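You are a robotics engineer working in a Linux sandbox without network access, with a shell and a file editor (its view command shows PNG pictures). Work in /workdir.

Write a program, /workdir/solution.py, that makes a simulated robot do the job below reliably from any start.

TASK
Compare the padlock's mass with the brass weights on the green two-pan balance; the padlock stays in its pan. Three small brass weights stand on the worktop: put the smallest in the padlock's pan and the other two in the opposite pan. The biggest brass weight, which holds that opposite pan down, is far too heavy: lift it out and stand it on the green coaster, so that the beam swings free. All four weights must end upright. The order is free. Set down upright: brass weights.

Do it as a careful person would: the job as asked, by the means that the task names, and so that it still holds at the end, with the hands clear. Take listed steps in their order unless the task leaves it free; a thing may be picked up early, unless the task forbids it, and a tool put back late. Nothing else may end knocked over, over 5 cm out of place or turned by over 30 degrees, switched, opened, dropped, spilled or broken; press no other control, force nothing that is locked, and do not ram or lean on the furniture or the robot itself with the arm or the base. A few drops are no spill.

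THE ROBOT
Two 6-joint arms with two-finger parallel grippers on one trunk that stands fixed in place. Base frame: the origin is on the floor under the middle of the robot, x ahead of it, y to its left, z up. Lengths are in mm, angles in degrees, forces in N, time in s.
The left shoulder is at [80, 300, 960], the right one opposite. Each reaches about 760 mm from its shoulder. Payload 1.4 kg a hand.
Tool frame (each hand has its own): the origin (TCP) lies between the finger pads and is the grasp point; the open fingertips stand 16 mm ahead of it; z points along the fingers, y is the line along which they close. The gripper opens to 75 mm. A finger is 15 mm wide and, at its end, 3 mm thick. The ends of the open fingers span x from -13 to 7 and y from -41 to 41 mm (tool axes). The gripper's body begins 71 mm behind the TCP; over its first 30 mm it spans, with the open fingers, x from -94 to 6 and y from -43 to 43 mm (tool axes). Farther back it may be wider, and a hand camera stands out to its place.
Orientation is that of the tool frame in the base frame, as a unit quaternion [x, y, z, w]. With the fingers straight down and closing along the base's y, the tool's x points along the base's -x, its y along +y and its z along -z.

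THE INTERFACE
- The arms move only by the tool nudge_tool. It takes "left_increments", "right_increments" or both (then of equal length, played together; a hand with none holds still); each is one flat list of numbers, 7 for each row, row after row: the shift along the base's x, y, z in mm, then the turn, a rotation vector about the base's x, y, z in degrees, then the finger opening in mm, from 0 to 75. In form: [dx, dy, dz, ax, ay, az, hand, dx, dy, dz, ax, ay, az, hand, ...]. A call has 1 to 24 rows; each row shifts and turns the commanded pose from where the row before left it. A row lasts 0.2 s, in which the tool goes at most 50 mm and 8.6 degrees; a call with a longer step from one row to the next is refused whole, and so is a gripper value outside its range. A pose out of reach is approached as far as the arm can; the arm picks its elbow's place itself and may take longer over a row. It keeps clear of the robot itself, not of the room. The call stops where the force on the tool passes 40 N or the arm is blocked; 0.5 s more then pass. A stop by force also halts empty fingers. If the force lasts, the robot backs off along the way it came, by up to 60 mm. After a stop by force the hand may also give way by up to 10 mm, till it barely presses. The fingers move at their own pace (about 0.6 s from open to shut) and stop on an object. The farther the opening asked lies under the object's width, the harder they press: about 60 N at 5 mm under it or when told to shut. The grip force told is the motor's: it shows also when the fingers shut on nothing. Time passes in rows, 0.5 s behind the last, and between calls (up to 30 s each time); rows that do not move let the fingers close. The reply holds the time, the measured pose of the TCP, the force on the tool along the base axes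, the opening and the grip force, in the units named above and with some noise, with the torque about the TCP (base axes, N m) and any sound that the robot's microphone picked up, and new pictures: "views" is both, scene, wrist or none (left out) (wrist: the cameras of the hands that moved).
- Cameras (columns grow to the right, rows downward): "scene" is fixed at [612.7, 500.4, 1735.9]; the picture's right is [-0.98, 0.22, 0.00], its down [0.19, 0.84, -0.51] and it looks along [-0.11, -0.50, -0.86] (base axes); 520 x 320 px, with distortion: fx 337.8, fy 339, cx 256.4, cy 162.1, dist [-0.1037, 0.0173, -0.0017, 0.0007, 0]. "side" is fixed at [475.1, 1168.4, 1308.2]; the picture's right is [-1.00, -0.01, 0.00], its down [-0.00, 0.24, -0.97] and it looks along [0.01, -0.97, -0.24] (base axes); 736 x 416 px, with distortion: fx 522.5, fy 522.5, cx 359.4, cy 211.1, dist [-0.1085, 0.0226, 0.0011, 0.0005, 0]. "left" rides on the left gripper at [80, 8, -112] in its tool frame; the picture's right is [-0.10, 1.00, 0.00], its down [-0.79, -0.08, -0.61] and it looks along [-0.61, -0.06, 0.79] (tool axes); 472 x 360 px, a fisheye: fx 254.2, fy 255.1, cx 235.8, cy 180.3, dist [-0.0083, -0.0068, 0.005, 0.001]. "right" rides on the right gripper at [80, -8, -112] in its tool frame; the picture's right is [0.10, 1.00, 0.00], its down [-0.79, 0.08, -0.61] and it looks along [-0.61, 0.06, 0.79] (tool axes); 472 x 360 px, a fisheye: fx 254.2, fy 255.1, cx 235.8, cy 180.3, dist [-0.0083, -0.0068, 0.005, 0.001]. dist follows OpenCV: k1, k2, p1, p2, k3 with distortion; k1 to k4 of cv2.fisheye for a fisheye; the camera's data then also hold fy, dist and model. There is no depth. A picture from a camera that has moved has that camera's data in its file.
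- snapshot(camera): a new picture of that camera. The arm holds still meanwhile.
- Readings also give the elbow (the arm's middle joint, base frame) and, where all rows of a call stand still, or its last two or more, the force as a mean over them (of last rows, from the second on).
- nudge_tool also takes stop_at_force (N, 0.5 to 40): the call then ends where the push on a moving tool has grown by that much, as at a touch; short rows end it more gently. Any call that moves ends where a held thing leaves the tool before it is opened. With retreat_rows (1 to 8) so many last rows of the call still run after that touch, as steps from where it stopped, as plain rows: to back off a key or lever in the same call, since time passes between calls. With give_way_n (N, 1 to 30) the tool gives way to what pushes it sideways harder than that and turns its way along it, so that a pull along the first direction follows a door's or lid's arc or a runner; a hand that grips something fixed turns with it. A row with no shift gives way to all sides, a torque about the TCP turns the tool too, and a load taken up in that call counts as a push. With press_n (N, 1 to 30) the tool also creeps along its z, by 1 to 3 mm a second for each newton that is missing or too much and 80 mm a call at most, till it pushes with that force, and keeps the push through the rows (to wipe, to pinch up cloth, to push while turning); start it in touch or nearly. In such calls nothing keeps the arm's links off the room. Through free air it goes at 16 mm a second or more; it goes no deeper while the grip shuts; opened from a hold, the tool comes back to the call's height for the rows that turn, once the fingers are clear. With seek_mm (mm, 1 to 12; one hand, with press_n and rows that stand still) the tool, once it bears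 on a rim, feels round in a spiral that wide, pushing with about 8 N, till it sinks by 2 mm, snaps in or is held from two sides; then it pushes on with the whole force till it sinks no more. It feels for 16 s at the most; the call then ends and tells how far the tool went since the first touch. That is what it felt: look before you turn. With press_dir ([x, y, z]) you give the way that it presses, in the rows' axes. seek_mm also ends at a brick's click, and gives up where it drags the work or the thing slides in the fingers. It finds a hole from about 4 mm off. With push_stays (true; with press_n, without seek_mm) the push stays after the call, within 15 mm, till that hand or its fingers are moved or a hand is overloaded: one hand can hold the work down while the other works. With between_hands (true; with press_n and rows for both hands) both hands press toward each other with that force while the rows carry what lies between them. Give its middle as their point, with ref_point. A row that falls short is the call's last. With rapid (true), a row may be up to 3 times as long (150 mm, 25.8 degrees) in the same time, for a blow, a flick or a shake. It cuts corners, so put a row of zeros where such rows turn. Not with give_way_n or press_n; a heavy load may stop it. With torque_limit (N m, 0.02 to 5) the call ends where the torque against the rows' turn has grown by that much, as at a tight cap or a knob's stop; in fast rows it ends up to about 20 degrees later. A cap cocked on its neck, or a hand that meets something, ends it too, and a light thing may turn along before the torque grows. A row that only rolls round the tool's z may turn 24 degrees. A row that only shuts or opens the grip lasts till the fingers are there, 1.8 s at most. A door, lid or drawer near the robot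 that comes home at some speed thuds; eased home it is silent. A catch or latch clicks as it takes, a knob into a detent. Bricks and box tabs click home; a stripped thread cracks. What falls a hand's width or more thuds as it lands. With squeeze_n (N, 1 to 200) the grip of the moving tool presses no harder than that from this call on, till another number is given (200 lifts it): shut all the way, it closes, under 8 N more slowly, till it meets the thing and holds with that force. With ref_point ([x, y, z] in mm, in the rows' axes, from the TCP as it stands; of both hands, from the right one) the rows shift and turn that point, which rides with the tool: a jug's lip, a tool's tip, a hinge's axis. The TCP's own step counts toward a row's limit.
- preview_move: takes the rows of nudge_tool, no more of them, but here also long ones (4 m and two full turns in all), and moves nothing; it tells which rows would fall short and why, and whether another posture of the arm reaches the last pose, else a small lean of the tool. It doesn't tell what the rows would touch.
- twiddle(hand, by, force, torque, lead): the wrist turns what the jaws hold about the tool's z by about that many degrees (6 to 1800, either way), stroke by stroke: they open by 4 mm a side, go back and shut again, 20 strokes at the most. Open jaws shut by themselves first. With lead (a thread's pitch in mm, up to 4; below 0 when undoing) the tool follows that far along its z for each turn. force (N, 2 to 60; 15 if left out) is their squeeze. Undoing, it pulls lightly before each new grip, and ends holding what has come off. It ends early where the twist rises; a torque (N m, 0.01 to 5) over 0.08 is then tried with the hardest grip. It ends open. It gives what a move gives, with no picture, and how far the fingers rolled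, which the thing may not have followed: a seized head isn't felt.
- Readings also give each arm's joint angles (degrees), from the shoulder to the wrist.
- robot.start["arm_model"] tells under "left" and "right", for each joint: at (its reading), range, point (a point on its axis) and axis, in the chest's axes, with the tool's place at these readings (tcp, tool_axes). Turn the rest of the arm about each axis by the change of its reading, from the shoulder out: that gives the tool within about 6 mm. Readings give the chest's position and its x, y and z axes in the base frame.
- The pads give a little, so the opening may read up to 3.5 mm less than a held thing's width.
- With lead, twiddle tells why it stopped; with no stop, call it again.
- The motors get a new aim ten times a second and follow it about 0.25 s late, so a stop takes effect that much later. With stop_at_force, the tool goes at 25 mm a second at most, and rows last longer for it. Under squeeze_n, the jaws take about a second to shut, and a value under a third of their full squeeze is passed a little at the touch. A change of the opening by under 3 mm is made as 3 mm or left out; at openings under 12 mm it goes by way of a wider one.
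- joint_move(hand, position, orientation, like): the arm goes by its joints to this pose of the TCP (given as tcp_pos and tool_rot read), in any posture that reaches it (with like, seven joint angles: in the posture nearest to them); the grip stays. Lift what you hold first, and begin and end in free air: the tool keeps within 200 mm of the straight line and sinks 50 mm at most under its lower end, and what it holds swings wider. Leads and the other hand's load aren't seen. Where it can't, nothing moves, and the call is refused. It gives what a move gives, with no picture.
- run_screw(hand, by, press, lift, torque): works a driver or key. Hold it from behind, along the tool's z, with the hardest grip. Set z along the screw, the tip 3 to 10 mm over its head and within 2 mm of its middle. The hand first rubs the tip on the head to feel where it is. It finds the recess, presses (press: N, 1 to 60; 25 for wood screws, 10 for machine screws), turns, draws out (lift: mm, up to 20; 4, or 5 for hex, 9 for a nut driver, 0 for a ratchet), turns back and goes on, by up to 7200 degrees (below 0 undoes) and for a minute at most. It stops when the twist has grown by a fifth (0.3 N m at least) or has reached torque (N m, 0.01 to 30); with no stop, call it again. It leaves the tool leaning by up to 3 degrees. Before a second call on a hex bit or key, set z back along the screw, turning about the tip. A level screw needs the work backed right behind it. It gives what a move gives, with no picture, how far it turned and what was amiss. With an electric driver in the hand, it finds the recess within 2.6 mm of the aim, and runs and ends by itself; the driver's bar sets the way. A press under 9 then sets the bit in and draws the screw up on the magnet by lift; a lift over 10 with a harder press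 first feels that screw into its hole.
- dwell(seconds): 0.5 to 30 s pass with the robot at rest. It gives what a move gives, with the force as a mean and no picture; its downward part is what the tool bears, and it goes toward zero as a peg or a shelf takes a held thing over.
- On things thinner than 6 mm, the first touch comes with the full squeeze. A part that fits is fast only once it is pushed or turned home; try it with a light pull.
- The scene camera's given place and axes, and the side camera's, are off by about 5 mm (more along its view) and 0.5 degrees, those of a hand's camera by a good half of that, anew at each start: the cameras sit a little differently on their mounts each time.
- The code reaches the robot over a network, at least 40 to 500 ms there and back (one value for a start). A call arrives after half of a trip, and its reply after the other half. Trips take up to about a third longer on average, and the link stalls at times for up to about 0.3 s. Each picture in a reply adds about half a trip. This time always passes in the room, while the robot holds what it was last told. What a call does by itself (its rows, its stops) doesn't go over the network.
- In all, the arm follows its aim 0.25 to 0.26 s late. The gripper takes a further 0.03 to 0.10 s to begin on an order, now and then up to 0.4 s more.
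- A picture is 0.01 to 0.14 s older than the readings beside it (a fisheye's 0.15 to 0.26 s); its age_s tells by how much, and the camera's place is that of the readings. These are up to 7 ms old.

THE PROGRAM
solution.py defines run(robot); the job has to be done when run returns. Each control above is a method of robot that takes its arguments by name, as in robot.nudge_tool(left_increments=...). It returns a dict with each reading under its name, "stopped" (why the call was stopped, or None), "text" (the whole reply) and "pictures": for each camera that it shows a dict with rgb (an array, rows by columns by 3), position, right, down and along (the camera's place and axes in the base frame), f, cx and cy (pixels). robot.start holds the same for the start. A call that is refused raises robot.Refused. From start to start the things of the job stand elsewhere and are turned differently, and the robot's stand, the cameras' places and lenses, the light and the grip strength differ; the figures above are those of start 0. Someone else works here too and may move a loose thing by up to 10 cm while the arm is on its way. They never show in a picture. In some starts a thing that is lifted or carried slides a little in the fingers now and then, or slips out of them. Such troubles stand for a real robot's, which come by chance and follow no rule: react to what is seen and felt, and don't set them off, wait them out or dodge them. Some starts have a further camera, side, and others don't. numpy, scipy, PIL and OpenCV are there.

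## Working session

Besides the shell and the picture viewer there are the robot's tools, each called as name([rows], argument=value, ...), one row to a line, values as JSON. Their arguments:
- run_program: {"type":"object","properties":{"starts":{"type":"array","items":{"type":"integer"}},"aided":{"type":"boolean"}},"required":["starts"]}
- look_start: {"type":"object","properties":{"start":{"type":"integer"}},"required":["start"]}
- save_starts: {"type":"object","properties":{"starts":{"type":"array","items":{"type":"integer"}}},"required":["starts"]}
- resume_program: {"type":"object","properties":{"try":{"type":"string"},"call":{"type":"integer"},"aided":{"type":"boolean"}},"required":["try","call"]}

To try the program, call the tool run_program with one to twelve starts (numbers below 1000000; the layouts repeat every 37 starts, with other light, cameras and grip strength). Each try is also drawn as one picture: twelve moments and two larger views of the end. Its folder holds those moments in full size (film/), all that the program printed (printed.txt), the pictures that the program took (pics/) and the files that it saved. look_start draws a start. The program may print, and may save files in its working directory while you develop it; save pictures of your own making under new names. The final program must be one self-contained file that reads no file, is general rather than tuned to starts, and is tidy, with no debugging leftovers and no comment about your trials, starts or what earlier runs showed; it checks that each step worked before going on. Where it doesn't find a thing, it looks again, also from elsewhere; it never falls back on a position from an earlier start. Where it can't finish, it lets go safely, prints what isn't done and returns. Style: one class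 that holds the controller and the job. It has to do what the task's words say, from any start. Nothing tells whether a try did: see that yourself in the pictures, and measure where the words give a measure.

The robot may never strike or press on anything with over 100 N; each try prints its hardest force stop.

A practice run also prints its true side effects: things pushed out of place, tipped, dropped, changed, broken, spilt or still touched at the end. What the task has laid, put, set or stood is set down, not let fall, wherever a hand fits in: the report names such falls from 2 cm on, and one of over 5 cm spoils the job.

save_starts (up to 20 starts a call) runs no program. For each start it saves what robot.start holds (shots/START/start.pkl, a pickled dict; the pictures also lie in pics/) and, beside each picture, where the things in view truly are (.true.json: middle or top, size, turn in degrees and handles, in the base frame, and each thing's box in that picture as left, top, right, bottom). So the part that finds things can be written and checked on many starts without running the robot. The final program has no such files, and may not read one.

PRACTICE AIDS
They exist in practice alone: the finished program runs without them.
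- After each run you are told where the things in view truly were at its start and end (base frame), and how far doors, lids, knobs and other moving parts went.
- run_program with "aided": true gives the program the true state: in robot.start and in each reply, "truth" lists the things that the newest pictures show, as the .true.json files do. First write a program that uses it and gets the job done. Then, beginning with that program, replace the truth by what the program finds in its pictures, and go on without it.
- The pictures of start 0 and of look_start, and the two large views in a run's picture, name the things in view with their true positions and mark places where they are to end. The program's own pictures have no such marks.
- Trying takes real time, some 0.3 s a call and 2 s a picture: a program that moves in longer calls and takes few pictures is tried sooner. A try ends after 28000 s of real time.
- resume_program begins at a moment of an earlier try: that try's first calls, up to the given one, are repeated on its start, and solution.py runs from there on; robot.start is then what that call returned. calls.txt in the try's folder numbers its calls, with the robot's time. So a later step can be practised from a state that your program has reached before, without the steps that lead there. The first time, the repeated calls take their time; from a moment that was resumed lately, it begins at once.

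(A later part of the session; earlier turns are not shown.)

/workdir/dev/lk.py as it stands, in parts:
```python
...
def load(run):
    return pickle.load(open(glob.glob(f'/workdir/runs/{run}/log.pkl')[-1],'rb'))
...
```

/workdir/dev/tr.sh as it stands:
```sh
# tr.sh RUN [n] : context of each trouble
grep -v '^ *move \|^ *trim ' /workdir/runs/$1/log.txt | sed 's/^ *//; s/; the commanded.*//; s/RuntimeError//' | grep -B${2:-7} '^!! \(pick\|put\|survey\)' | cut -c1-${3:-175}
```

run_program(starts=[49,50,51,52,53,55,56,57,61,73], aided=true)

```text
start 49: the program ran to its end; ended at 387 s after 176 calls; force stops 0; side effects: none; picture: runs/019_start49/film.png
truly, at the start (base frame, mm): 20 g brass weight middle [549.0, -38.0, 909.0], turned 150.0 degrees; left balance pan top [680.0, 99.0, 1012.0], turned -90.0 degrees; 100 g brass weight middle [584.0, -209.0, 915.0], turned -100.0 degrees; right balance pan top [680.0, -99.0, 980.0], turned -90.0 degrees; 50 g brass weight middle [575.0, -81.0, 912.0], turned 179.0 degrees; 500 g brass weight middle [700.0, -99.0, 1006.0], turned 0.0 degrees; green coaster middle [572.0, 279.0, 902.0], turned -38.0 degrees; dishwasher start button middle [508.0, -212.0, 783.0], slid to -0.0 (shut 0.0, open 2.0); dishwasher power button middle [508.0, 126.0, 783.0], slid to -0.0 (shut 0.0, open 2.0); dishwasher program dial middle [499.0, 67.0, 789.0], turned to 0.0 degrees (shut 0.0, open 240.0); black patterned coffee saucer middle [713.0, 310.0, 908.0], turned 0.0 degrees; black patterned coffee cup middle [720.0, 313.0, 931.0], turned 19.0 degrees; right balance pan middle [680.0, -99.0, 982.0], turned to -9.0 degrees (shut -12.0, open 12.0); left balance pan middle [680.0, 99.0, 1013.0], turned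 to -9.0 degrees (shut -12.0, open 12.0); padlock middle [695.0, 96.0, 1019.0], turned 0.0 degrees; two-pan balance middle [680.0, 0.0, 967.0], turned -90.0 degrees
truly, at the end (base frame, mm): 20 g brass weight middle [661.0, 106.0, 1005.0], turned 168.0 degrees; left balance pan top [680.0, 100.0, 996.0], turned -90.0 degrees; 100 g brass weight middle [694.0, -119.0, 1011.0], turned -93.0 degrees; right balance pan top [680.0, -100.0, 996.0], turned -90.0 degrees; 50 g brass weight middle [655.0, -108.0, 1008.0], turned 174.0 degrees; 500 g brass weight middle [571.0, 280.0, 931.0], turned 41.0 degrees; green coaster middle [572.0, 279.0, 902.0], turned -38.0 degrees; dishwasher start button middle [508.0, -212.0, 783.0], slid to -0.0 (shut 0.0, open 2.0); black patterned coffee cup middle [720.0, 313.0, 931.0], turned 19.0 degrees; black patterned coffee saucer middle [713.0, 310.0, 908.0], turned 0.0 degrees; dishwasher power button middle [508.0, 126.0, 783.0], slid to -0.0 (shut 0.0, open 2.0); left balance pan middle [680.0, 100.0, 997.0], turned to 0.0 degrees (shut -12.0, open 12.0); right balance pan middle [680.0, -100.0, 997.0], turned to 0.0 degrees (shut -12.0, open 12.0); dishwasher program dial middle [499.0, 67.0, 789.0], turned to 0.0 degrees (shut 0.0, open 240.0); padlock middle [695.0, 98.0, 1003.0], turned 0.0 degrees; water glass middle [730.0, 590.0, 963.0], turned 25.0 degrees
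truly, parts that move: dishwasher start button slides from 0 (shut) to 2 (open) mm: -0 at the start, -0 to -0 on the way, -0 at the end; dishwasher power button slides from 0 (shut) to 2 (open) mm: -0 at the start, -0 to -0 on the way, -0 at the end; dishwasher program dial turns from 0 (shut) to 240 (open) degrees: 0 at the start, 0 to 0 on the way, 0 at the end; right balance pan turns from -12 (shut) to 12 (open) degrees: -9 at the start, -9 to -9 on the way, -9 at the end; left balance pan turns from -12 (shut) to 12 (open) degrees: -9 at the start, -9 to -9 on the way, -9 at the end; balance beam turns from -9 (shut) to 9 (open) degrees: 9 at the start, -9 to 9 on the way, -0 at the end; coffee machine button slides from 0 (shut) to 3 (open) mm: -0 at the start, -0 to -0 on the way, -0 at the end; right balance pan turns from -12 (shut) to 12 (open) degrees: 9 at the start, 9 to 9 on the way, 9 at the end

start 50: the program ran to its end; ended at 314 s after 184 calls; force stops 0; side effects: none; picture: runs/019_start50/film.png
truly, at the start (base frame, mm): 20 g brass weight middle [510.0, -26.0, 909.0], turned -43.0 degrees; left balance pan top [680.0, 99.0, 1012.0], turned -90.0 degrees; 100 g brass weight middle [583.0, -266.0, 915.0], turned 146.0 degrees; right balance pan top [680.0, -99.0, 980.0], turned -90.0 degrees; 50 g brass weight middle [552.0, -128.0, 912.0], turned -12.0 degrees; 500 g brass weight middle [700.0, -99.0, 1006.0], turned 0.0 degrees; green coaster middle [565.0, 284.0, 902.0], turned 33.0 degrees; dishwasher start button middle [508.0, -212.0, 783.0], slid to -0.0 (shut 0.0, open 2.0); dishwasher power button middle [508.0, 126.0, 783.0], slid to -0.0 (shut 0.0, open 2.0); dishwasher program dial middle [499.0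, 67.0, 789.0], turned to 0.0 degrees (shut 0.0, open 240.0); black patterned coffee saucer middle [713.0, 310.0, 908.0], turned 0.0 degrees; black patterned coffee cup middle [720.0, 313.0, 931.0], turned 19.0 degrees; right balance pan middle [680.0, -99.0, 982.0], turned to -9.0 degrees (shut -12.0, open 12.0); left balance pan middle [680.0, 99.0, 1013.0], turned to -9.0 degrees (shut -12.0, open 12.0); padlock middle [695.0, 96.0, 1019.0], turned 0.0 degrees; two-pan balance middle [680.0, 0.0, 967.0], turned -90.0 degrees
truly, at the end (base frame, mm): 20 g brass weight middle [657.0, 108.0, 1005.0], turned -26.0 degrees; left balance pan top [682.0, 100.0, 996.0], turned -90.0 degrees; 100 g brass weight middle [696.0, -118.0, 1011.0], turned 157.0 degrees; right balance pan top [680.0, -100.0, 996.0], turned -90.0 degrees; 50 g brass weight middle [657.0, -107.0, 1008.0], turned -14.0 degrees; 500 g brass weight middle [566.0, 286.0, 931.0], turned 42.0 degrees; green coaster middle [565.0, 284.0, 902.0], turned 33.0 degrees; dishwasher start button middle [508.0, -212.0, 783.0], slid to -0.0 (shut 0.0, open 2.0); black patterned coffee cup middle [720.0, 313.0, 931.0], turned 19.0 degrees; black patterned coffee saucer middle [713.0, 310.0, 908.0], turned 0.0 degrees; dishwasher power button middle [508.0, 126.0, 783.0], slid to -0.0 (shut 0.0, open 2.0); right balance pan middle [680.0, -100.0, 997.0], turned to -0.0 degrees (shut -12.0, open 12.0); left balance pan middle [682.0, 100.0, 997.0], turned to -0.0 degrees (shut -12.0, open 12.0); dishwasher program dial middle [499.0, 67.0, 789.0], turned to 0.0 degrees (shut 0.0, open 240.0); padlock middle [697.0, 98.0, 1004.0], turned 0.0 degrees; water glass middle [730.0, 590.0, 963.0], turned 25.0 degrees
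truly, parts that move: dishwasher start button slides from 0 (shut) to 2 (open) mm: -0 at the start, -0 to -0 on the way, -0 at the end; dishwasher power button slides from 0 (shut) to 2 (open) mm: -0 at the start, -0 to -0 on the way, -0 at the end; dishwasher program dial turns from 0 (shut) to 240 (open) degrees: 0 at the start, 0 to 0 on the way, 0 at the end; right balance pan turns from -12 (shut) to 12 (open) degrees: -9 at the start, -9 to -9 on the way, -9 at the end; left balance pan turns from -12 (shut) to 12 (open) degrees: -9 at the start, -9 to -9 on the way, -9 at the end; balance beam turns from -9 (shut) to 9 (open) degrees: 9 at the start, -9 to 9 on the way, 0 at the end; coffee machine button slides from 0 (shut) to 3 (open) mm: -0 at the start, -0 to -0 on the way, -0 at the end; right balance pan turns from -12 (shut) to 12 (open) degrees: 9 at the start, 9 to 9 on the way, 9 at the end

start 51: the program ran to its end; ended at 274 s after 131 calls; force stops 0; side effects: none; picture: runs/019_start51/film.png
truly, at the start (base frame, mm): 20 g brass weight middle [580.0, 130.0, 909.0], turned -174.0 degrees; left balance pan top [680.0, 99.0, 1012.0], turned -90.0 degrees; 100 g brass weight middle [618.0, -222.0, 915.0], turned 129.0 degrees; right balance pan top [680.0, -99.0, 980.0], turned -90.0 degrees; 50 g brass weight middle [552.0, -37.0, 912.0], turned -160.0 degrees; 500 g brass weight middle [700.0, -99.0, 1006.0], turned 0.0 degrees; green coaster middle [562.0, 240.0, 902.0], turned 14.0 degrees; dishwasher start button middle [508.0, -212.0, 783.0], slid to -0.0 (shut 0.0, open 2.0); dishwasher power button middle [508.0, 126.0, 783.0], slid to -0.0 (shut 0.0, open 2.0); dishwasher program dial middle [499.0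, 67.0, 789.0], turned to 0.0 degrees (shut 0.0, open 240.0); black patterned coffee saucer middle [713.0, 310.0, 908.0], turned 0.0 degrees; black patterned coffee cup middle [720.0, 313.0, 931.0], turned 19.0 degrees; right balance pan middle [680.0, -99.0, 982.0], turned to -9.0 degrees (shut -12.0, open 12.0); left balance pan middle [680.0, 99.0, 1013.0], turned to -9.0 degrees (shut -12.0, open 12.0); padlock middle [695.0, 96.0, 1019.0], turned 0.0 degrees; two-pan balance middle [680.0, 0.0, 967.0], turned -90.0 degrees
truly, at the end (base frame, mm): 20 g brass weight middle [658.0, 108.0, 1005.0], turned -174.0 degrees; left balance pan top [680.0, 100.0, 996.0], turned -90.0 degrees; 100 g brass weight middle [692.0, -120.0, 1011.0], turned 137.0 degrees; right balance pan top [680.0, -100.0, 996.0], turned -90.0 degrees; 50 g brass weight middle [655.0, -107.0, 1008.0], turned 176.0 degrees; 500 g brass weight middle [555.0, 248.0, 931.0], turned 31.0 degrees; green coaster middle [562.0, 240.0, 902.0], turned 14.0 degrees; dishwasher start button middle [508.0, -212.0, 783.0], slid to -0.0 (shut 0.0, open 2.0); black patterned coffee cup middle [720.0, 313.0, 931.0], turned 19.0 degrees; black patterned coffee saucer middle [713.0, 310.0, 908.0], turned 0.0 degrees; dishwasher power button middle [508.0, 126.0, 783.0], slid to -0.0 (shut 0.0, open 2.0); left balance pan middle [680.0, 100.0, 997.0], turned to -0.0 degrees (shut -12.0, open 12.0); right balance pan middle [680.0, -100.0, 997.0], turned to -0.0 degrees (shut -12.0, open 12.0); dishwasher program dial middle [499.0, 67.0, 789.0], turned to 0.0 degrees (shut 0.0, open 240.0); padlock middle [695.0, 98.0, 1004.0], turned 0.0 degrees; water glass middle [730.0, 590.0, 963.0], turned 25.0 degrees
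truly, parts that move: dishwasher start button slides from 0 (shut) to 2 (open) mm: -0 at the start, -0 to -0 on the way, -0 at the end; dishwasher power button slides from 0 (shut) to 2 (open) mm: -0 at the start, -0 to -0 on the way, -0 at the end; dishwasher program dial turns from 0 (shut) to 240 (open) degrees: 0 at the start, 0 to 0 on the way, 0 at the end; right balance pan turns from -12 (shut) to 12 (open) degrees: -9 at the start, -9 to -9 on the way, -9 at the end; left balance pan turns from -12 (shut) to 12 (open) degrees: -9 at the start, -9 to -9 on the way, -9 at the end; balance beam turns from -9 (shut) to 9 (open) degrees: 9 at the start, -9 to 9 on the way, 0 at the end; coffee machine button slides from 0 (shut) to 3 (open) mm: -0 at the start, -0 to -0 on the way, -0 at the end; right balance pan turns from -12 (shut) to 12 (open) degrees: 9 at the start, 9 to 9 on the way, 9 at the end

start 52: the program ran to its end; ended at 368 s after 187 calls; force stops 0; side effects: none; picture: runs/019_start52/film.png
truly, at the start (base frame, mm): 20 g brass weight middle [577.0, 115.0, 909.0], turned -174.0 degrees; left balance pan top [680.0, 99.0, 1012.0], turned -90.0 degrees; 100 g brass weight middle [543.0, -177.0, 915.0], turned 15.0 degrees; right balance pan top [680.0, -99.0, 980.0], turned -90.0 degrees; 50 g brass weight middle [592.0, 21.0, 912.0], turned 160.0 degrees; 500 g brass weight middle [700.0, -99.0, 1006.0], turned 0.0 degrees; green coaster middle [573.0, 283.0, 902.0], turned -45.0 degrees; dishwasher start button middle [508.0, -212.0, 783.0], slid to -0.0 (shut 0.0, open 2.0); dishwasher power button middle [508.0, 126.0, 783.0], slid to -0.0 (shut 0.0, open 2.0); dishwasher program dial middle [499.0,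 67.0, 789.0], turned to -0.0 degrees (shut 0.0, open 240.0); black patterned coffee saucer middle [713.0, 310.0, 908.0], turned 0.0 degrees; black patterned coffee cup middle [720.0, 313.0, 931.0], turned 19.0 degrees; right balance pan middle [680.0, -99.0, 982.0], turned to -9.0 degrees (shut -12.0, open 12.0); left balance pan middle [680.0, 99.0, 1013.0], turned to -9.0 degrees (shut -12.0, open 12.0); padlock middle [695.0, 96.0, 1019.0], turned 0.0 degrees; two-pan balance middle [680.0, 0.0, 967.0], turned -90.0 degrees
truly, at the end (base frame, mm): 20 g brass weight middle [658.0, 107.0, 1005.0], turned -172.0 degrees; left balance pan top [680.0, 100.0, 996.0], turned -90.0 degrees; 100 g brass weight middle [695.0, -119.0, 1011.0], turned 31.0 degrees; right balance pan top [680.0, -100.0, 996.0], turned -90.0 degrees; 50 g brass weight middle [654.0, -110.0, 1008.0], turned 148.0 degrees; 500 g brass weight middle [575.0, 285.0, 931.0], turned 56.0 degrees; green coaster middle [573.0, 283.0, 902.0], turned -45.0 degrees; dishwasher start button middle [508.0, -212.0, 783.0], slid to -0.0 (shut 0.0, open 2.0); black patterned coffee cup middle [720.0, 313.0, 931.0], turned 19.0 degrees; black patterned coffee saucer middle [713.0, 310.0, 908.0], turned 0.0 degrees; dishwasher power button middle [508.0, 126.0, 783.0], slid to -0.0 (shut 0.0, open 2.0); right balance pan middle [680.0, -100.0, 997.0], turned to 0.0 degrees (shut -12.0, open 12.0); left balance pan middle [680.0, 100.0, 997.0], turned to 0.0 degrees (shut -12.0, open 12.0); dishwasher program dial middle [499.0, 67.0, 789.0], turned to -0.0 degrees (shut 0.0, open 240.0); padlock middle [695.0, 98.0, 1003.0], turned 0.0 degrees; water glass middle [730.0, 590.0, 963.0], turned 25.0 degrees
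truly, parts that move: dishwasher start button slides from 0 (shut) to 2 (open) mm: -0 at the start, -0 to -0 on the way, -0 at the end; dishwasher power button slides from 0 (shut) to 2 (open) mm: -0 at the start, -0 to -0 on the way, -0 at the end; dishwasher program dial turns from 0 (shut) to 240 (open) degrees: -0 at the start, -0 to -0 on the way, -0 at the end; right balance pan turns from -12 (shut) to 12 (open) degrees: -9 at the start, -9 to -9 on the way, -9 at the end; left balance pan turns from -12 (shut) to 12 (open) degrees: -9 at the start, -9 to -9 on the way, -9 at the end; balance beam turns from -9 (shut) to 9 (open) degrees: 9 at the start, -9 to 9 on the way, -0 at the end; coffee machine button slides from 0 (shut) to 3 (open) mm: -0 at the start, -0 to -0 on the way, -0 at the end; right balance pan turns from -12 (shut) to 12 (open) degrees: 9 at the start, 9 to 9 on the way, 9 at the end
Trouble: the 100 g weight is not where it was.

start 53: the program ran to its end; ended at 410 s after 202 calls; force stops 0; side effects: none; picture: runs/019_start53/film.png
truly, at the start (base frame, mm): 20 g brass weight middle [505.0, -61.0, 909.0], turned 13.0 degrees; left balance pan top [680.0, 49.0, 1012.0], turned -90.0 degrees; 100 g brass weight middle [571.0, -275.0, 915.0], turned -180.0 degrees; right balance pan top [680.0, -149.0, 980.0], turned -90.0 degrees; 50 g brass weight middle [586.0, -79.0, 912.0], turned 3.0 degrees; 500 g brass weight middle [700.0, -149.0, 1006.0], turned 0.0 degrees; green coaster middle [539.0, 202.0, 902.0], turned -88.0 degrees; dishwasher start button middle [508.0, -262.0, 783.0], slid to -0.0 (shut 0.0, open 2.0); dishwasher power button middle [508.0, 76.0, 783.0], slid to -0.0 (shut 0.0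, open 2.0); dishwasher program dial middle [499.0, 17.0, 789.0], turned to -0.0 degrees (shut 0.0, open 240.0); black patterned coffee saucer middle [713.0, 260.0, 908.0], turned 0.0 degrees; black patterned coffee cup middle [720.0, 263.0, 931.0], turned 19.0 degrees; right balance pan middle [680.0, -149.0, 982.0], turned to -9.0 degrees (shut -12.0, open 12.0); two-pan balance middle [680.0, -50.0, 967.0], turned -90.0 degrees; balance beam middle [680.0, -50.0, 965.0], turned to 9.0 degrees (shut -9.0, open 9.0); corner drawer middle [717.0, 492.0, 765.0], slid to 0.0 (shut 0.0, open 379.0)
truly, at the end (base frame, mm): 20 g brass weight middle [655.0, 57.0, 1005.0], turned 28.0 degrees; left balance pan top [680.0, 50.0, 996.0], turned -90.0 degrees; 100 g brass weight middle [695.0, -171.0, 1011.0], turned 179.0 degrees; right balance pan top [680.0, -150.0, 996.0], turned -90.0 degrees; 50 g brass weight middle [656.0, -159.0, 1008.0], turned -6.0 degrees; 500 g brass weight middle [539.0, 207.0, 931.0], turned 33.0 degrees; green coaster middle [539.0, 202.0, 902.0], turned -88.0 degrees; dishwasher start button middle [508.0, -262.0, 783.0], slid to -0.0 (shut 0.0, open 2.0); black patterned coffee cup middle [720.0, 263.0, 931.0], turned 19.0 degrees; black patterned coffee saucer middle [713.0, 260.0, 908.0], turned 0.0 degrees; right balance pan middle [680.0, -150.0, 997.0], turned to -0.0 degrees (shut -12.0, open 12.0); dishwasher power button middle [508.0, 76.0, 783.0], slid to -0.0 (shut 0.0, open 2.0); water glass middle [730.0, 540.0, 963.0], turned 25.0 degrees; left balance pan middle [680.0, 50.0, 997.0], turned to -0.0 degrees (shut -12.0, open 12.0); dishwasher program dial middle [499.0, 17.0, 789.0], turned to -0.0 degrees (shut 0.0, open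 240.0); padlock middle [690.0, 48.0, 1004.0], turned 7.0 degrees
truly, parts that move: dishwasher start button slides from 0 (shut) to 2 (open) mm: -0 at the start, -0 to -0 on the way, -0 at the end; dishwasher power button slides from 0 (shut) to 2 (open) mm: -0 at the start, -0 to -0 on the way, -0 at the end; dishwasher program dial turns from 0 (shut) to 240 (open) degrees: -0 at the start, -0 to -0 on the way, -0 at the end; right balance pan turns from -12 (shut) to 12 (open) degrees: -9 at the start, -9 to -9 on the way, -9 at the end; balance beam turns from -9 (shut) to 9 (open) degrees: 9 at the start, -9 to 9 on the way, 0 at the end; corner drawer slides from 0 (shut) to 379 (open) mm: 0 at the start, 0 to 0 on the way, 0 at the end; left balance pan turns from -12 (shut) to 12 (open) degrees: -9 at the start, -9 to -9 on the way, -9 at the end; coffee machine button slides from 0 (shut) to 3 (open) mm: -0 at the start, -0 to -0 on the way, -0 at the end
Trouble: the 500 g weight slipped out.
Trouble: the 500 g weight slipped out.
Trouble: the 100 g weight slipped out.

start 55: the program ran to its end; ended at 259 s after 146 calls; force stops 0; side effects: none; picture: runs/019_start55/film.png
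truly, at the start (base frame, mm): 20 g brass weight middle [533.0, 42.0, 909.0], turned -71.0 degrees; left balance pan top [680.0, 99.0, 1012.0], turned -90.0 degrees; 100 g brass weight middle [562.0, -119.0, 915.0], turned 116.0 degrees; right balance pan top [680.0, -99.0, 980.0], turned -90.0 degrees; 50 g brass weight middle [546.0, -181.0, 912.0], turned -106.0 degrees; 500 g brass weight middle [700.0, -99.0, 1006.0], turned 0.0 degrees; green coaster middle [549.0, 320.0, 902.0], turned -105.0 degrees; dishwasher start button middle [508.0, -212.0, 783.0], slid to -0.0 (shut 0.0, open 2.0); dishwasher power button middle [508.0, 126.0, 783.0], slid to -0.0 (shut 0.0, open 2.0); dishwasher program dial middle [499.0, 67.0, 789.0], turned to 0.0 degrees (shut 0.0, open 240.0); black patterned coffee saucer middle [713.0, 310.0, 908.0], turned 0.0 degrees; black patterned coffee cup middle [720.0, 313.0, 931.0], turned 19.0 degrees; right balance pan middle [680.0, -99.0, 982.0], turned to -9.0 degrees (shut -12.0, open 12.0); left balance pan middle [680.0, 99.0, 1013.0], turned to -9.0 degrees (shut -12.0, open 12.0); padlock middle [695.0, 96.0, 1019.0], turned 0.0 degrees; two-pan balance middle [680.0, 0.0, 967.0], turned -90.0 degrees
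truly, at the end (base frame, mm): 20 g brass weight middle [662.0, 108.0, 1005.0], turned -60.0 degrees; left balance pan top [680.0, 100.0, 996.0], turned -90.0 degrees; 100 g brass weight middle [696.0, -120.0, 1011.0], turned 126.0 degrees; right balance pan top [680.0, -100.0, 996.0], turned -90.0 degrees; 50 g brass weight middle [656.0, -107.0, 1008.0], turned -101.0 degrees; 500 g brass weight middle [549.0, 321.0, 931.0], turned 35.0 degrees; green coaster middle [549.0, 320.0, 902.0], turned -105.0 degrees; dishwasher start button middle [508.0, -212.0, 783.0], slid to -0.0 (shut 0.0, open 2.0); black patterned coffee cup middle [720.0, 313.0, 931.0], turned 19.0 degrees; black patterned coffee saucer middle [713.0, 310.0, 908.0], turned 0.0 degrees; dishwasher power button middle [508.0, 126.0, 783.0], slid to -0.0 (shut 0.0, open 2.0); right balance pan middle [680.0, -100.0, 997.0], turned to 0.1 degrees (shut -12.0, open 12.0); left balance pan middle [680.0, 100.0, 997.0], turned to 0.1 degrees (shut -12.0, open 12.0); dishwasher program dial middle [499.0, 67.0, 789.0], turned to 0.0 degrees (shut 0.0, open 240.0); padlock middle [695.0, 98.0, 1003.0], turned 0.0 degrees; water glass middle [730.0, 590.0, 963.0], turned 25.0 degrees
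truly, parts that move: dishwasher start button slides from 0 (shut) to 2 (open) mm: -0 at the start, -0 to -0 on the way, -0 at the end; dishwasher power button slides from 0 (shut) to 2 (open) mm: -0 at the start, -0 to -0 on the way, -0 at the end; dishwasher program dial turns from 0 (shut) to 240 (open) degrees: 0 at the start, 0 to 0 on the way, 0 at the end; right balance pan turns from -12 (shut) to 12 (open) degrees: -9 at the start, -9 to -9 on the way, -9 at the end; left balance pan turns from -12 (shut) to 12 (open) degrees: -9 at the start, -9 to -9 on the way, -9 at the end; balance beam turns from -9 (shut) to 9 (open) degrees: 9 at the start, -9 to 9 on the way, -0.1 at the end; coffee machine button slides from 0 (shut) to 3 (open) mm: -0 at the start, -0 to -0 on the way, -0 at the end; right balance pan turns from -12 (shut) to 12 (open) degrees: 9 at the start, 9 to 9 on the way, 9 at the end
Trouble: the 500 g weight is not where it was.

start 56: the program ran to its end; ended at 638 s after 327 calls; force stops 0; side effects: none; picture: runs/019_start56/film.png
truly, at the start (base frame, mm): 20 g brass weight middle [573.0, 110.0, 909.0], turned -141.0 degrees; left balance pan top [680.0, 99.0, 1012.0], turned -90.0 degrees; 100 g brass weight middle [584.0, -290.0, 915.0], turned 121.0 degrees; right balance pan top [680.0, -99.0, 980.0], turned -90.0 degrees; 50 g brass weight middle [539.0, -128.0, 912.0], turned -40.0 degrees; 500 g brass weight middle [700.0, -99.0, 1006.0], turned 0.0 degrees; green coaster middle [579.0, 272.0, 902.0], turned 71.0 degrees; dishwasher start button middle [508.0, -212.0, 783.0], slid to -0.0 (shut 0.0, open 2.0); dishwasher power button middle [508.0, 126.0, 783.0], slid to -0.0 (shut 0.0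, open 2.0); dishwasher program dial middle [499.0, 67.0, 789.0], turned to 0.0 degrees (shut 0.0, open 240.0); black patterned coffee saucer middle [713.0, 310.0, 908.0], turned 0.0 degrees; black patterned coffee cup middle [720.0, 313.0, 931.0], turned 19.0 degrees; right balance pan middle [680.0, -99.0, 982.0], turned to -9.0 degrees (shut -12.0, open 12.0); left balance pan middle [680.0, 99.0, 1013.0], turned to -9.0 degrees (shut -12.0, open 12.0); padlock middle [695.0, 96.0, 1019.0], turned 0.0 degrees; two-pan balance middle [680.0, 0.0, 967.0], turned -90.0 degrees
truly, at the end (base frame, mm): 20 g brass weight middle [654.0, 107.0, 1004.0], turned -139.0 degrees; left balance pan top [680.0, 100.0, 995.0], turned -90.0 degrees; 100 g brass weight middle [678.0, -67.0, 1012.0], turned 145.0 degrees; right balance pan top [680.0, -100.0, 997.0], turned -90.0 degrees; 50 g brass weight middle [645.0, -108.0, 1008.0], turned -45.0 degrees; 500 g brass weight middle [582.0, 283.0, 931.0], turned 43.0 degrees; green coaster middle [579.0, 272.0, 902.0], turned 71.0 degrees; dishwasher start button middle [508.0, -212.0, 783.0], slid to -0.0 (shut 0.0, open 2.0); black patterned coffee cup middle [720.0, 313.0, 931.0], turned 19.0 degrees; black patterned coffee saucer middle [713.0, 310.0, 908.0], turned 0.0 degrees; dishwasher power button middle [508.0, 126.0, 783.0], slid to -0.0 (shut 0.0, open 2.0); left balance pan middle [680.0, 100.0, 997.0], turned to 0.3 degrees (shut -12.0, open 12.0); right balance pan middle [680.0, -100.0, 998.0], turned to 0.3 degrees (shut -12.0, open 12.0); dishwasher program dial middle [499.0, 67.0, 789.0], turned to 0.0 degrees (shut 0.0, open 240.0); padlock middle [691.0, 99.0, 1003.0], turned 6.0 degrees; water glass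 middle [730.0, 590.0, 963.0], turned 25.0 degrees
truly, parts that move: dishwasher start button slides from 0 (shut) to 2 (open) mm: -0 at the start, -0 to -0 on the way, -0 at the end; dishwasher power button slides from 0 (shut) to 2 (open) mm: -0 at the start, -0 to -0 on the way, -0 at the end; dishwasher program dial turns from 0 (shut) to 240 (open) degrees: 0 at the start, 0 to 0 on the way, 0 at the end; right balance pan turns from -12 (shut) to 12 (open) degrees: -9 at the start, -9 to -9 on the way, -9 at the end; left balance pan turns from -12 (shut) to 12 (open) degrees: -9 at the start, -9 to -9 on the way, -9 at the end; balance beam turns from -9 (shut) to 9 (open) degrees: 9 at the start, -0.3 to 9 on the way, -0.3 at the end; coffee machine button slides from 0 (shut) to 3 (open) mm: -0 at the start, -0 to -0 on the way, -0 at the end; right balance pan turns from -12 (shut) to 12 (open) degrees: -8.5 at the start, -8.5 to -8.5 on the way, -8.5 at the end
Trouble: not found: 500 g weight.
Trouble: not found: 500 g weight.
Trouble: the 500 g weight slipped out.
Trouble: the right hand doesn't get where it is sent.

start 57: the program ran to its end; ended at 319 s after 186 calls; force stops 0; side effects: none; picture: runs/019_start57/film.png
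truly, at the start (base frame, mm): 20 g brass weight middle [564.0, 86.0, 909.0], turned 132.0 degrees; left balance pan top [680.0, 99.0, 1012.0], turned -90.0 degrees; 100 g brass weight middle [618.0, -214.0, 915.0], turned 64.0 degrees; right balance pan top [680.0, -99.0, 980.0], turned -90.0 degrees; 50 g brass weight middle [583.0, -65.0, 912.0], turned -105.0 degrees; 500 g brass weight middle [700.0, -99.0, 1006.0], turned 0.0 degrees; green coaster middle [574.0, 300.0, 902.0], turned 143.0 degrees; dishwasher start button middle [508.0, -212.0, 783.0], slid to -0.0 (shut 0.0, open 2.0); dishwasher power button middle [508.0, 126.0, 783.0], slid to -0.0 (shut 0.0, open 2.0); dishwasher program dial middle [499.0, 67.0, 789.0], turned to 0.0 degrees (shut 0.0, open 240.0); black patterned coffee saucer middle [713.0, 310.0, 908.0], turned 0.0 degrees; black patterned coffee cup middle [720.0, 313.0, 931.0], turned 19.0 degrees; right balance pan middle [680.0, -99.0, 982.0], turned to -9.0 degrees (shut -12.0, open 12.0); left balance pan middle [680.0, 99.0, 1013.0], turned to -9.0 degrees (shut -12.0, open 12.0); padlock middle [695.0, 96.0, 1019.0], turned 0.0 degrees; two-pan balance middle [680.0, 0.0, 967.0], turned -90.0 degrees
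truly, at the end (base frame, mm): 20 g brass weight middle [657.0, 110.0, 1005.0], turned 139.0 degrees; left balance pan top [680.0, 100.0, 996.0], turned -90.0 degrees; 100 g brass weight middle [697.0, -120.0, 1011.0], turned 75.0 degrees; right balance pan top [680.0, -100.0, 996.0], turned -90.0 degrees; 50 g brass weight middle [656.0, -110.0, 1008.0], turned -112.0 degrees; 500 g brass weight middle [575.0, 301.0, 931.0], turned 60.0 degrees; green coaster middle [574.0, 300.0, 902.0], turned 143.0 degrees; dishwasher start button middle [508.0, -212.0, 783.0], slid to -0.0 (shut 0.0, open 2.0); black patterned coffee cup middle [720.0, 313.0, 931.0], turned 19.0 degrees; black patterned coffee saucer middle [713.0, 310.0, 908.0], turned 0.0 degrees; dishwasher power button middle [508.0, 126.0, 783.0], slid to -0.0 (shut 0.0, open 2.0); right balance pan middle [680.0, -100.0, 997.0], turned to -0.1 degrees (shut -12.0, open 12.0); left balance pan middle [680.0, 100.0, 997.0], turned to -0.1 degrees (shut -12.0, open 12.0); dishwasher program dial middle [499.0, 67.0, 789.0], turned to 0.0 degrees (shut 0.0, open 240.0); padlock middle [695.0, 98.0, 1004.0], turned 0.0 degrees; water glass middle [730.0, 590.0, 963.0], turned 25.0 degrees
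truly, parts that move: dishwasher start button slides from 0 (shut) to 2 (open) mm: -0 at the start, -0 to -0 on the way, -0 at the end; dishwasher power button slides from 0 (shut) to 2 (open) mm: -0 at the start, -0 to -0 on the way, -0 at the end; dishwasher program dial turns from 0 (shut) to 240 (open) degrees: 0 at the start, 0 to 0 on the way, 0 at the end; right balance pan turns from -12 (shut) to 12 (open) degrees: -9 at the start, -9 to -9 on the way, -9 at the end; left balance pan turns from -12 (shut) to 12 (open) degrees: -9 at the start, -9 to -9 on the way, -9 at the end; balance beam turns from -9 (shut) to 9 (open) degrees: 9 at the start, -9 to 9 on the way, 0.1 at the end; right balance pan turns from -12 (shut) to 12 (open) degrees: 9 at the start, 9 to 9 on the way, 9 at the end; left balance pan turns from -12 (shut) to 12 (open) degrees: 9 at the start, 9 to 9 on the way, 9 at the end

start 61: the program ran to its end; ended at 270 s after 150 calls; force stops 0; side effects: none; picture: runs/019_start61/film.png
truly, at the start (base frame, mm): 20 g brass weight middle [534.0, 121.0, 909.0], turned -66.0 degrees; left balance pan top [680.0, 99.0, 1012.0], turned -90.0 degrees; 100 g brass weight middle [527.0, -108.0, 915.0], turned 8.0 degrees; right balance pan top [680.0, -99.0, 980.0], turned -90.0 degrees; 50 g brass weight middle [661.0, -170.0, 912.0], turned 70.0 degrees; 500 g brass weight middle [700.0, -99.0, 1006.0], turned 0.0 degrees; green coaster middle [544.0, 248.0, 902.0], turned -107.0 degrees; dishwasher start button middle [508.0, -212.0, 783.0], slid to -0.0 (shut 0.0, open 2.0); dishwasher power button middle [508.0, 126.0, 783.0], slid to -0.0 (shut 0.0, open 2.0); dishwasher program dial middle [499.0,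 67.0, 789.0], turned to 0.0 degrees (shut 0.0, open 240.0); black patterned coffee saucer middle [713.0, 310.0, 908.0], turned 0.0 degrees; black patterned coffee cup middle [720.0, 313.0, 931.0], turned 19.0 degrees; right balance pan middle [680.0, -99.0, 982.0], turned to -9.0 degrees (shut -12.0, open 12.0); left balance pan middle [680.0, 99.0, 1013.0], turned to -9.0 degrees (shut -12.0, open 12.0); padlock middle [695.0, 96.0, 1019.0], turned 0.0 degrees; two-pan balance middle [680.0, 0.0, 967.0], turned -90.0 degrees
truly, at the end (base frame, mm): 20 g brass weight middle [669.0, 141.0, 1005.0], turned -63.0 degrees; left balance pan top [690.0, 133.0, 996.0], turned -89.0 degrees; 100 g brass weight middle [705.0, -87.0, 1011.0], turned 2.0 degrees; right balance pan top [692.0, -67.0, 996.0], turned -89.0 degrees; 50 g brass weight middle [662.0, -71.0, 1008.0], turned 48.0 degrees; 500 g brass weight middle [540.0, 250.0, 931.0], turned 31.0 degrees; green coaster middle [544.0, 248.0, 902.0], turned -107.0 degrees; dishwasher start button middle [508.0, -212.0, 783.0], slid to -0.0 (shut 0.0, open 2.0); black patterned coffee cup middle [720.0, 313.0, 931.0], turned 19.0 degrees; dishwasher power button middle [508.0, 126.0, 783.0], slid to -0.0 (shut 0.0, open 2.0); black patterned coffee saucer middle [713.0, 310.0, 908.0], turned 0.0 degrees; left balance pan middle [690.0, 133.0, 997.0], turned to -0.0 degrees (shut -12.0, open 12.0); dishwasher program dial middle [499.0, 67.0, 789.0], turned to 0.0 degrees (shut 0.0, open 240.0); padlock middle [705.0, 131.0, 1004.0], turned 1.0 degrees; right balance pan middle [692.0, -67.0, 997.0], turned to -0.0 degrees (shut -12.0, open 12.0)
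truly, parts that move: dishwasher start button slides from 0 (shut) to 2 (open) mm: -0 at the start, -0 to -0 on the way, -0 at the end; dishwasher power button slides from 0 (shut) to 2 (open) mm: -0 at the start, -0 to -0 on the way, -0 at the end; dishwasher program dial turns from 0 (shut) to 240 (open) degrees: 0 at the start, 0 to 0 on the way, 0 at the end; right balance pan turns from -12 (shut) to 12 (open) degrees: -9 at the start, -9 to -9 on the way, -9 at the end; left balance pan turns from -12 (shut) to 12 (open) degrees: -9 at the start, -9 to -9 on the way, -9 at the end; balance beam turns from -9 (shut) to 9 (open) degrees: 9 at the start, -9 to 9 on the way, 0 at the end; coffee machine button slides from 0 (shut) to 3 (open) mm: -0 at the start, -0 to -0 on the way, -0 at the end; right balance pan turns from -12 (shut) to 12 (open) degrees: 9 at the start, 9 to 9 on the way, 9 at the end

start 73: the program ran to its end; ended at 385 s after 197 calls; force stops 0; side effects: none; picture: runs/019_start73/film.png
truly, at the start (base frame, mm): 20 g brass weight middle [612.0, 25.0, 909.0], turned -177.0 degrees; left balance pan top [680.0, 49.0, 1012.0], turned -90.0 degrees; 100 g brass weight middle [598.0, -150.0, 915.0], turned -90.0 degrees; right balance pan top [680.0, -149.0, 980.0], turned -90.0 degrees; 50 g brass weight middle [566.0, -98.0, 912.0], turned -86.0 degrees; 500 g brass weight middle [700.0, -149.0, 1006.0], turned 0.0 degrees; green coaster middle [541.0, 170.0, 902.0], turned -108.0 degrees; dishwasher start button middle [508.0, -262.0, 783.0], slid to -0.0 (shut 0.0, open 2.0); dishwasher power button middle [508.0, 76.0, 783.0], slid to -0.0 (shut 0.0, open 2.0); dishwasher program dial middle [499.0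, 17.0, 789.0], turned to -0.0 degrees (shut 0.0, open 240.0); black patterned coffee saucer middle [713.0, 260.0, 908.0], turned 0.0 degrees; black patterned coffee cup middle [720.0, 263.0, 931.0], turned 19.0 degrees; right balance pan middle [680.0, -149.0, 982.0], turned to -9.0 degrees (shut -12.0, open 12.0); two-pan balance middle [680.0, -50.0, 967.0], turned -90.0 degrees; balance beam middle [680.0, -50.0, 965.0], turned to 9.0 degrees (shut -9.0, open 9.0); corner drawer middle [717.0, 492.0, 765.0], slid to 0.0 (shut 0.0, open 379.0)
truly, at the end (base frame, mm): 20 g brass weight middle [660.0, 57.0, 1005.0], turned 162.0 degrees; left balance pan top [682.0, 50.0, 996.0], turned -90.0 degrees; 100 g brass weight middle [661.0, -155.0, 1011.0], turned -70.0 degrees; right balance pan top [681.0, -150.0, 996.0], turned -90.0 degrees; 50 g brass weight middle [697.0, -172.0, 1008.0], turned -96.0 degrees; 500 g brass weight middle [542.0, 175.0, 931.0], turned 34.0 degrees; green coaster middle [541.0, 170.0, 902.0], turned -108.0 degrees; dishwasher start button middle [508.0, -262.0, 783.0], slid to -0.0 (shut 0.0, open 2.0); black patterned coffee cup middle [720.0, 263.0, 931.0], turned 19.0 degrees; right balance pan middle [681.0, -150.0, 997.0], turned to -0.1 degrees (shut -12.0, open 12.0); black patterned coffee saucer middle [713.0, 260.0, 908.0], turned 0.0 degrees; dishwasher power button middle [508.0, 76.0, 783.0], slid to -0.0 (shut 0.0, open 2.0); water glass middle [730.0, 540.0, 963.0], turned 25.0 degrees; left balance pan middle [682.0, 50.0, 997.0], turned to -0.1 degrees (shut -12.0, open 12.0); balance beam middle [682.0, -50.0, 965.0], turned to 0.1 degrees (shut -9.0, open 9.0); dishwasher program dial middle [499.0, 17.0, 789.0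], turned to -0.0 degrees (shut 0.0, open 240.0)
truly, parts that move: dishwasher start button slides from 0 (shut) to 2 (open) mm: -0 at the start, -0 to -0 on the way, -0 at the end; dishwasher power button slides from 0 (shut) to 2 (open) mm: -0 at the start, -0 to -0 on the way, -0 at the end; dishwasher program dial turns from 0 (shut) to 240 (open) degrees: -0 at the start, -0 to -0 on the way, -0 at the end; right balance pan turns from -12 (shut) to 12 (open) degrees: -9 at the start, -9 to -9 on the way, -9 at the end; balance beam turns from -9 (shut) to 9 (open) degrees: 9 at the start, -9 to 9 on the way, 0.1 at the end; corner drawer slides from 0 (shut) to 379 (open) mm: 0 at the start, 0 to 0 on the way, 0 at the end; left balance pan turns from -12 (shut) to 12 (open) degrees: -9 at the start, -9 to -9 on the way, -9 at the end; coffee machine button slides from 0 (shut) to 3 (open) mm: -0 at the start, -0 to -0 on the way, -0 at the end
Trouble: the 100 g weight is not where it was.
Trouble: the 100 g weight is not where it was.
Trouble: the 100 g weight is not where it was.
```

```bash
cd /workdir; sh dev/tr.sh 019_start53 9 190; echo; echo ======56; sh dev/tr.sh 019_start56 6 190 | tail -42
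```

```text
#23 45s trim r 3 [691.5 -140.7 1001.6] w 67.0 f [-2. -1. 0.] 
#24 46s trim r 3 [690.7 -140.  999.7] w 67.0 f [-8. -3. -2.] 
#25 48s trim r 3 [690.9 -138.9 1003.3] w 67.0 f [2. -0. 1.] 
glance #26 r T 20:505,-61,900,0 100:571,-275,900,0 50:586,-79,900,0 500:700,-149,980,0
track True [0.87] 500 [695.6 -139.9] shz6.2
#27 50s set_fingers r 2 [691.2 -139.8 1002.1] w 44.2 f [2. 0. 2.] 
#28 55s glide r 22 [689.9 -140. 1042.4] w 44.2 f [-1. -0. -5.] 
#29 58s glide r 8 [678.2 -138.7 1134.6] w 0.0 f [-0. -1. 0.] stopped in row 6 (right hand): the held thing left the tool
!! move ('the 500 g weight slipped out')
!! pick ('the 500 g weight slipped out')
--
#45 93s glide r 5 [668.1 -144.7 1016.5] w 67.0 f [-7. -1. -0.] 
glance #46 r T 20:505,-61,900,0 100:571,-275,900,0 50:586,-79,900,0 500:683,-152,980,0
track True [0.8] 500 [679.2 -141.1] shz7.1
#47 96s glide r 5 [674.5 -142.6 1004. ] w 67.0 f [-7. -1. -2.] 
glance #48 r T 20:505,-61,900,0 100:571,-275,900,0 50:586,-79,900,0 500:683,-152,980,0
track True [0.95] 500 [679.6 -141.2] shz6.7
#49 98s set_fingers r 2 [674.9 -142.5 1004. ] w 43.0 f [-3. -2. -0.] 
#50 102s glide r 22 [686.8 -139.8 1072.4] w 0.0 f [-1. -0. -1.] stopped in row 16 (right hand): the held thing left the tool
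!! move ('the 500 g weight slipped out')
!! pick ('the 500 g weight slipped out')
--
#135 275s set_fingers r 2 [560.3 -268.3 919.7] w 25.0 f [-3. 0. 1.] 
#136 277s glide r 7 [560.5 -268.4 927.7] w 25.0 f [-1. -0. -3.] 
#137 279s glide r 8 [541.9 -269.4 966.7] w 25.0 f [1. 0. -3.] 
put right right pan
glance #138 r T 20:655,56,980,0 100:553,-276,946,0 50:586,-79,900,0 500:539,207,905,0
measure_hold [0.82] [13.  0.4 15.6] up56.2
choose_setting t60 az12 sl0.5 m8.5 [687.9 -161.7]
#139 283s glide r 14 [533.4 -269.9 1020.8] w 0.0 f [0. -0. 1.] stopped in row 5 (right hand): the held thing left the tool
!! move ('the 100 g weight slipped out')
!! put ('the 100 g weight slipped out')

======56
look #30 r True 0.34/12 sh[-31.3  9.9  4.3] sk[1.6 1.4 -0.4] sw13.0
scan_worktop [0.52, 0.96] 500:None 20:worktop[560.7 120.9] 100:worktop[578.5 -313.5] 50:worktop[516.4 -120.3] c[548. 256.7]
find_in_pan False [0.43] 500 None
#31 77s glide r 9 [499. -330. 1037.8] w 75.0 f [2. -1. 1.] 
glance #32 r T 20:573,110,900,0 100:584,-290,900,0 50:539,-128,900,0 500:700,-99,980,0
look #32 r False 0.29/2 sh[-31.3  9.9  4.3] sk[1.6 1.4 -0.4] sw13.0
!! survey ('not found: 500 g weight')
--
look #60 r True 0.38/6 sh[-28.5  9.  1.8] sk[1.4 1.3 -0.2] sw13.4
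scan_worktop [0.56, 0.96] 500:None 20:worktop[559.5 123.8] 100:worktop[577.5 -325.9] 50:worktop[518. -120.8] c[550.2 259.6]
find_in_pan False [0.47] 500 None
#61 149s glide r 9 [498.4 -328.7 1038.1] w 75.0 f [5. -1. 2.] 
glance #62 r T 20:573,110,900,0 100:584,-290,900,0 50:539,-128,900,0 500:700,-99,980,0
look #62 r False 0.33/2 sh[-28.5  9.  1.8] sk[1.4 1.3 -0.2] sw13.4
!! survey ('not found: 500 g weight')
--
#95 218s trim r 3 [678.5 -85.7 1003.8] w 66.9 f [-8. -3. -3.] 
glance #96 r T 20:573,110,900,0 100:584,-290,900,0 50:539,-128,900,0 500:700,-99,980,0
track None [] 500 [681.3 -86.2] shz-11.0
#97 220s set_fingers r 2 [679.7 -85.7 1004.2] w 43.5 f [-2. -0. 1.] 
#98 224s glide r 22 [686.6 -83.6 1088.1] w 0.0 f [1. 0. -0.] stopped in row 17 (right hand): the held thing left the tool
!! move ('the 500 g weight slipped out')
!! pick ('the 500 g weight slipped out')
--
#276 533s glide r 5 [678.  -97.9 1044.9] w 44.1 f [-8. -2. -7.] 
#277 536s glide r 8 [651.4 -106.1 1033.7] w 44.1 f [2. 0. -3.] stopped in row 8 (right hand): the arm was blocked
#278 538s glide r 9 [653.9 -109.1 1023.9] w 44.1 f [1. 0. -2.] stopped in row 9 (right hand): the arm was blocked
#279 542s glide r 10 [650.5 -110.3 1022.2] w 44.1 f [1. 1. -1.] stopped in row 10 (right hand): the arm was blocked
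#280 545s glide r 10 [647.9 -113.6 1015.4] w 44.1 f [1. 1. -2.] stopped in row 10 (right hand): the arm was blocked
!! move ("the right hand doesn't get where it is sent")
!! pick ("the right hand doesn't get where it is sent")
```

```bash
cd /workdir; python - <<'E'
import sys; sys.path.insert(0,'dev')
from lk import *
start,L=load('019_start61')
last=None
for n,name,rep,vs in L:
    T={q['name']:np.round(q.get('centre',q.get('top',[0,0,0]))) for q in rep.get('truth',[]) if 'balance' in q['name'] or 'padlock' in q['name']}
    k=[tuple(v[:2]) for kk,v in T.items() if 'two-pan' in kk or 'padlock' in kk]
    if k!=last: print(n,name,round(rep['t']),k)
    last=k
E
```

```text
5 left 11 [(np.float64(695.0), np.float64(96.0)), (np.float64(680.0), np.float64(0.0))]
10 right 22 [(np.float64(680.0), np.float64(0.0)), (np.float64(695.0), np.float64(96.0))]
31 right 56 [(np.float64(680.0), np.float64(0.0)), (np.float64(695.0), np.float64(97.0))]
34 right 67 [(np.float64(695.0), np.float64(97.0)), (np.float64(680.0), np.float64(0.0))]
80 right 152 [(np.float64(680.0), np.float64(0.0)), (np.float64(695.0), np.float64(97.0))]
114 right 211 [(np.float64(684.0), np.float64(1.0)), (np.float64(696.0), np.float64(99.0))]
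118 right 216 [(np.float64(689.0), np.float64(6.0)), (np.float64(699.0), np.float64(103.0))]
123 right 222 [(np.float64(691.0), np.float64(33.0)), (np.float64(705.0), np.float64(130.0))]
149 right 264 [(np.float64(691.0), np.float64(33.0)), (np.float64(705.0), np.float64(131.0))]
```

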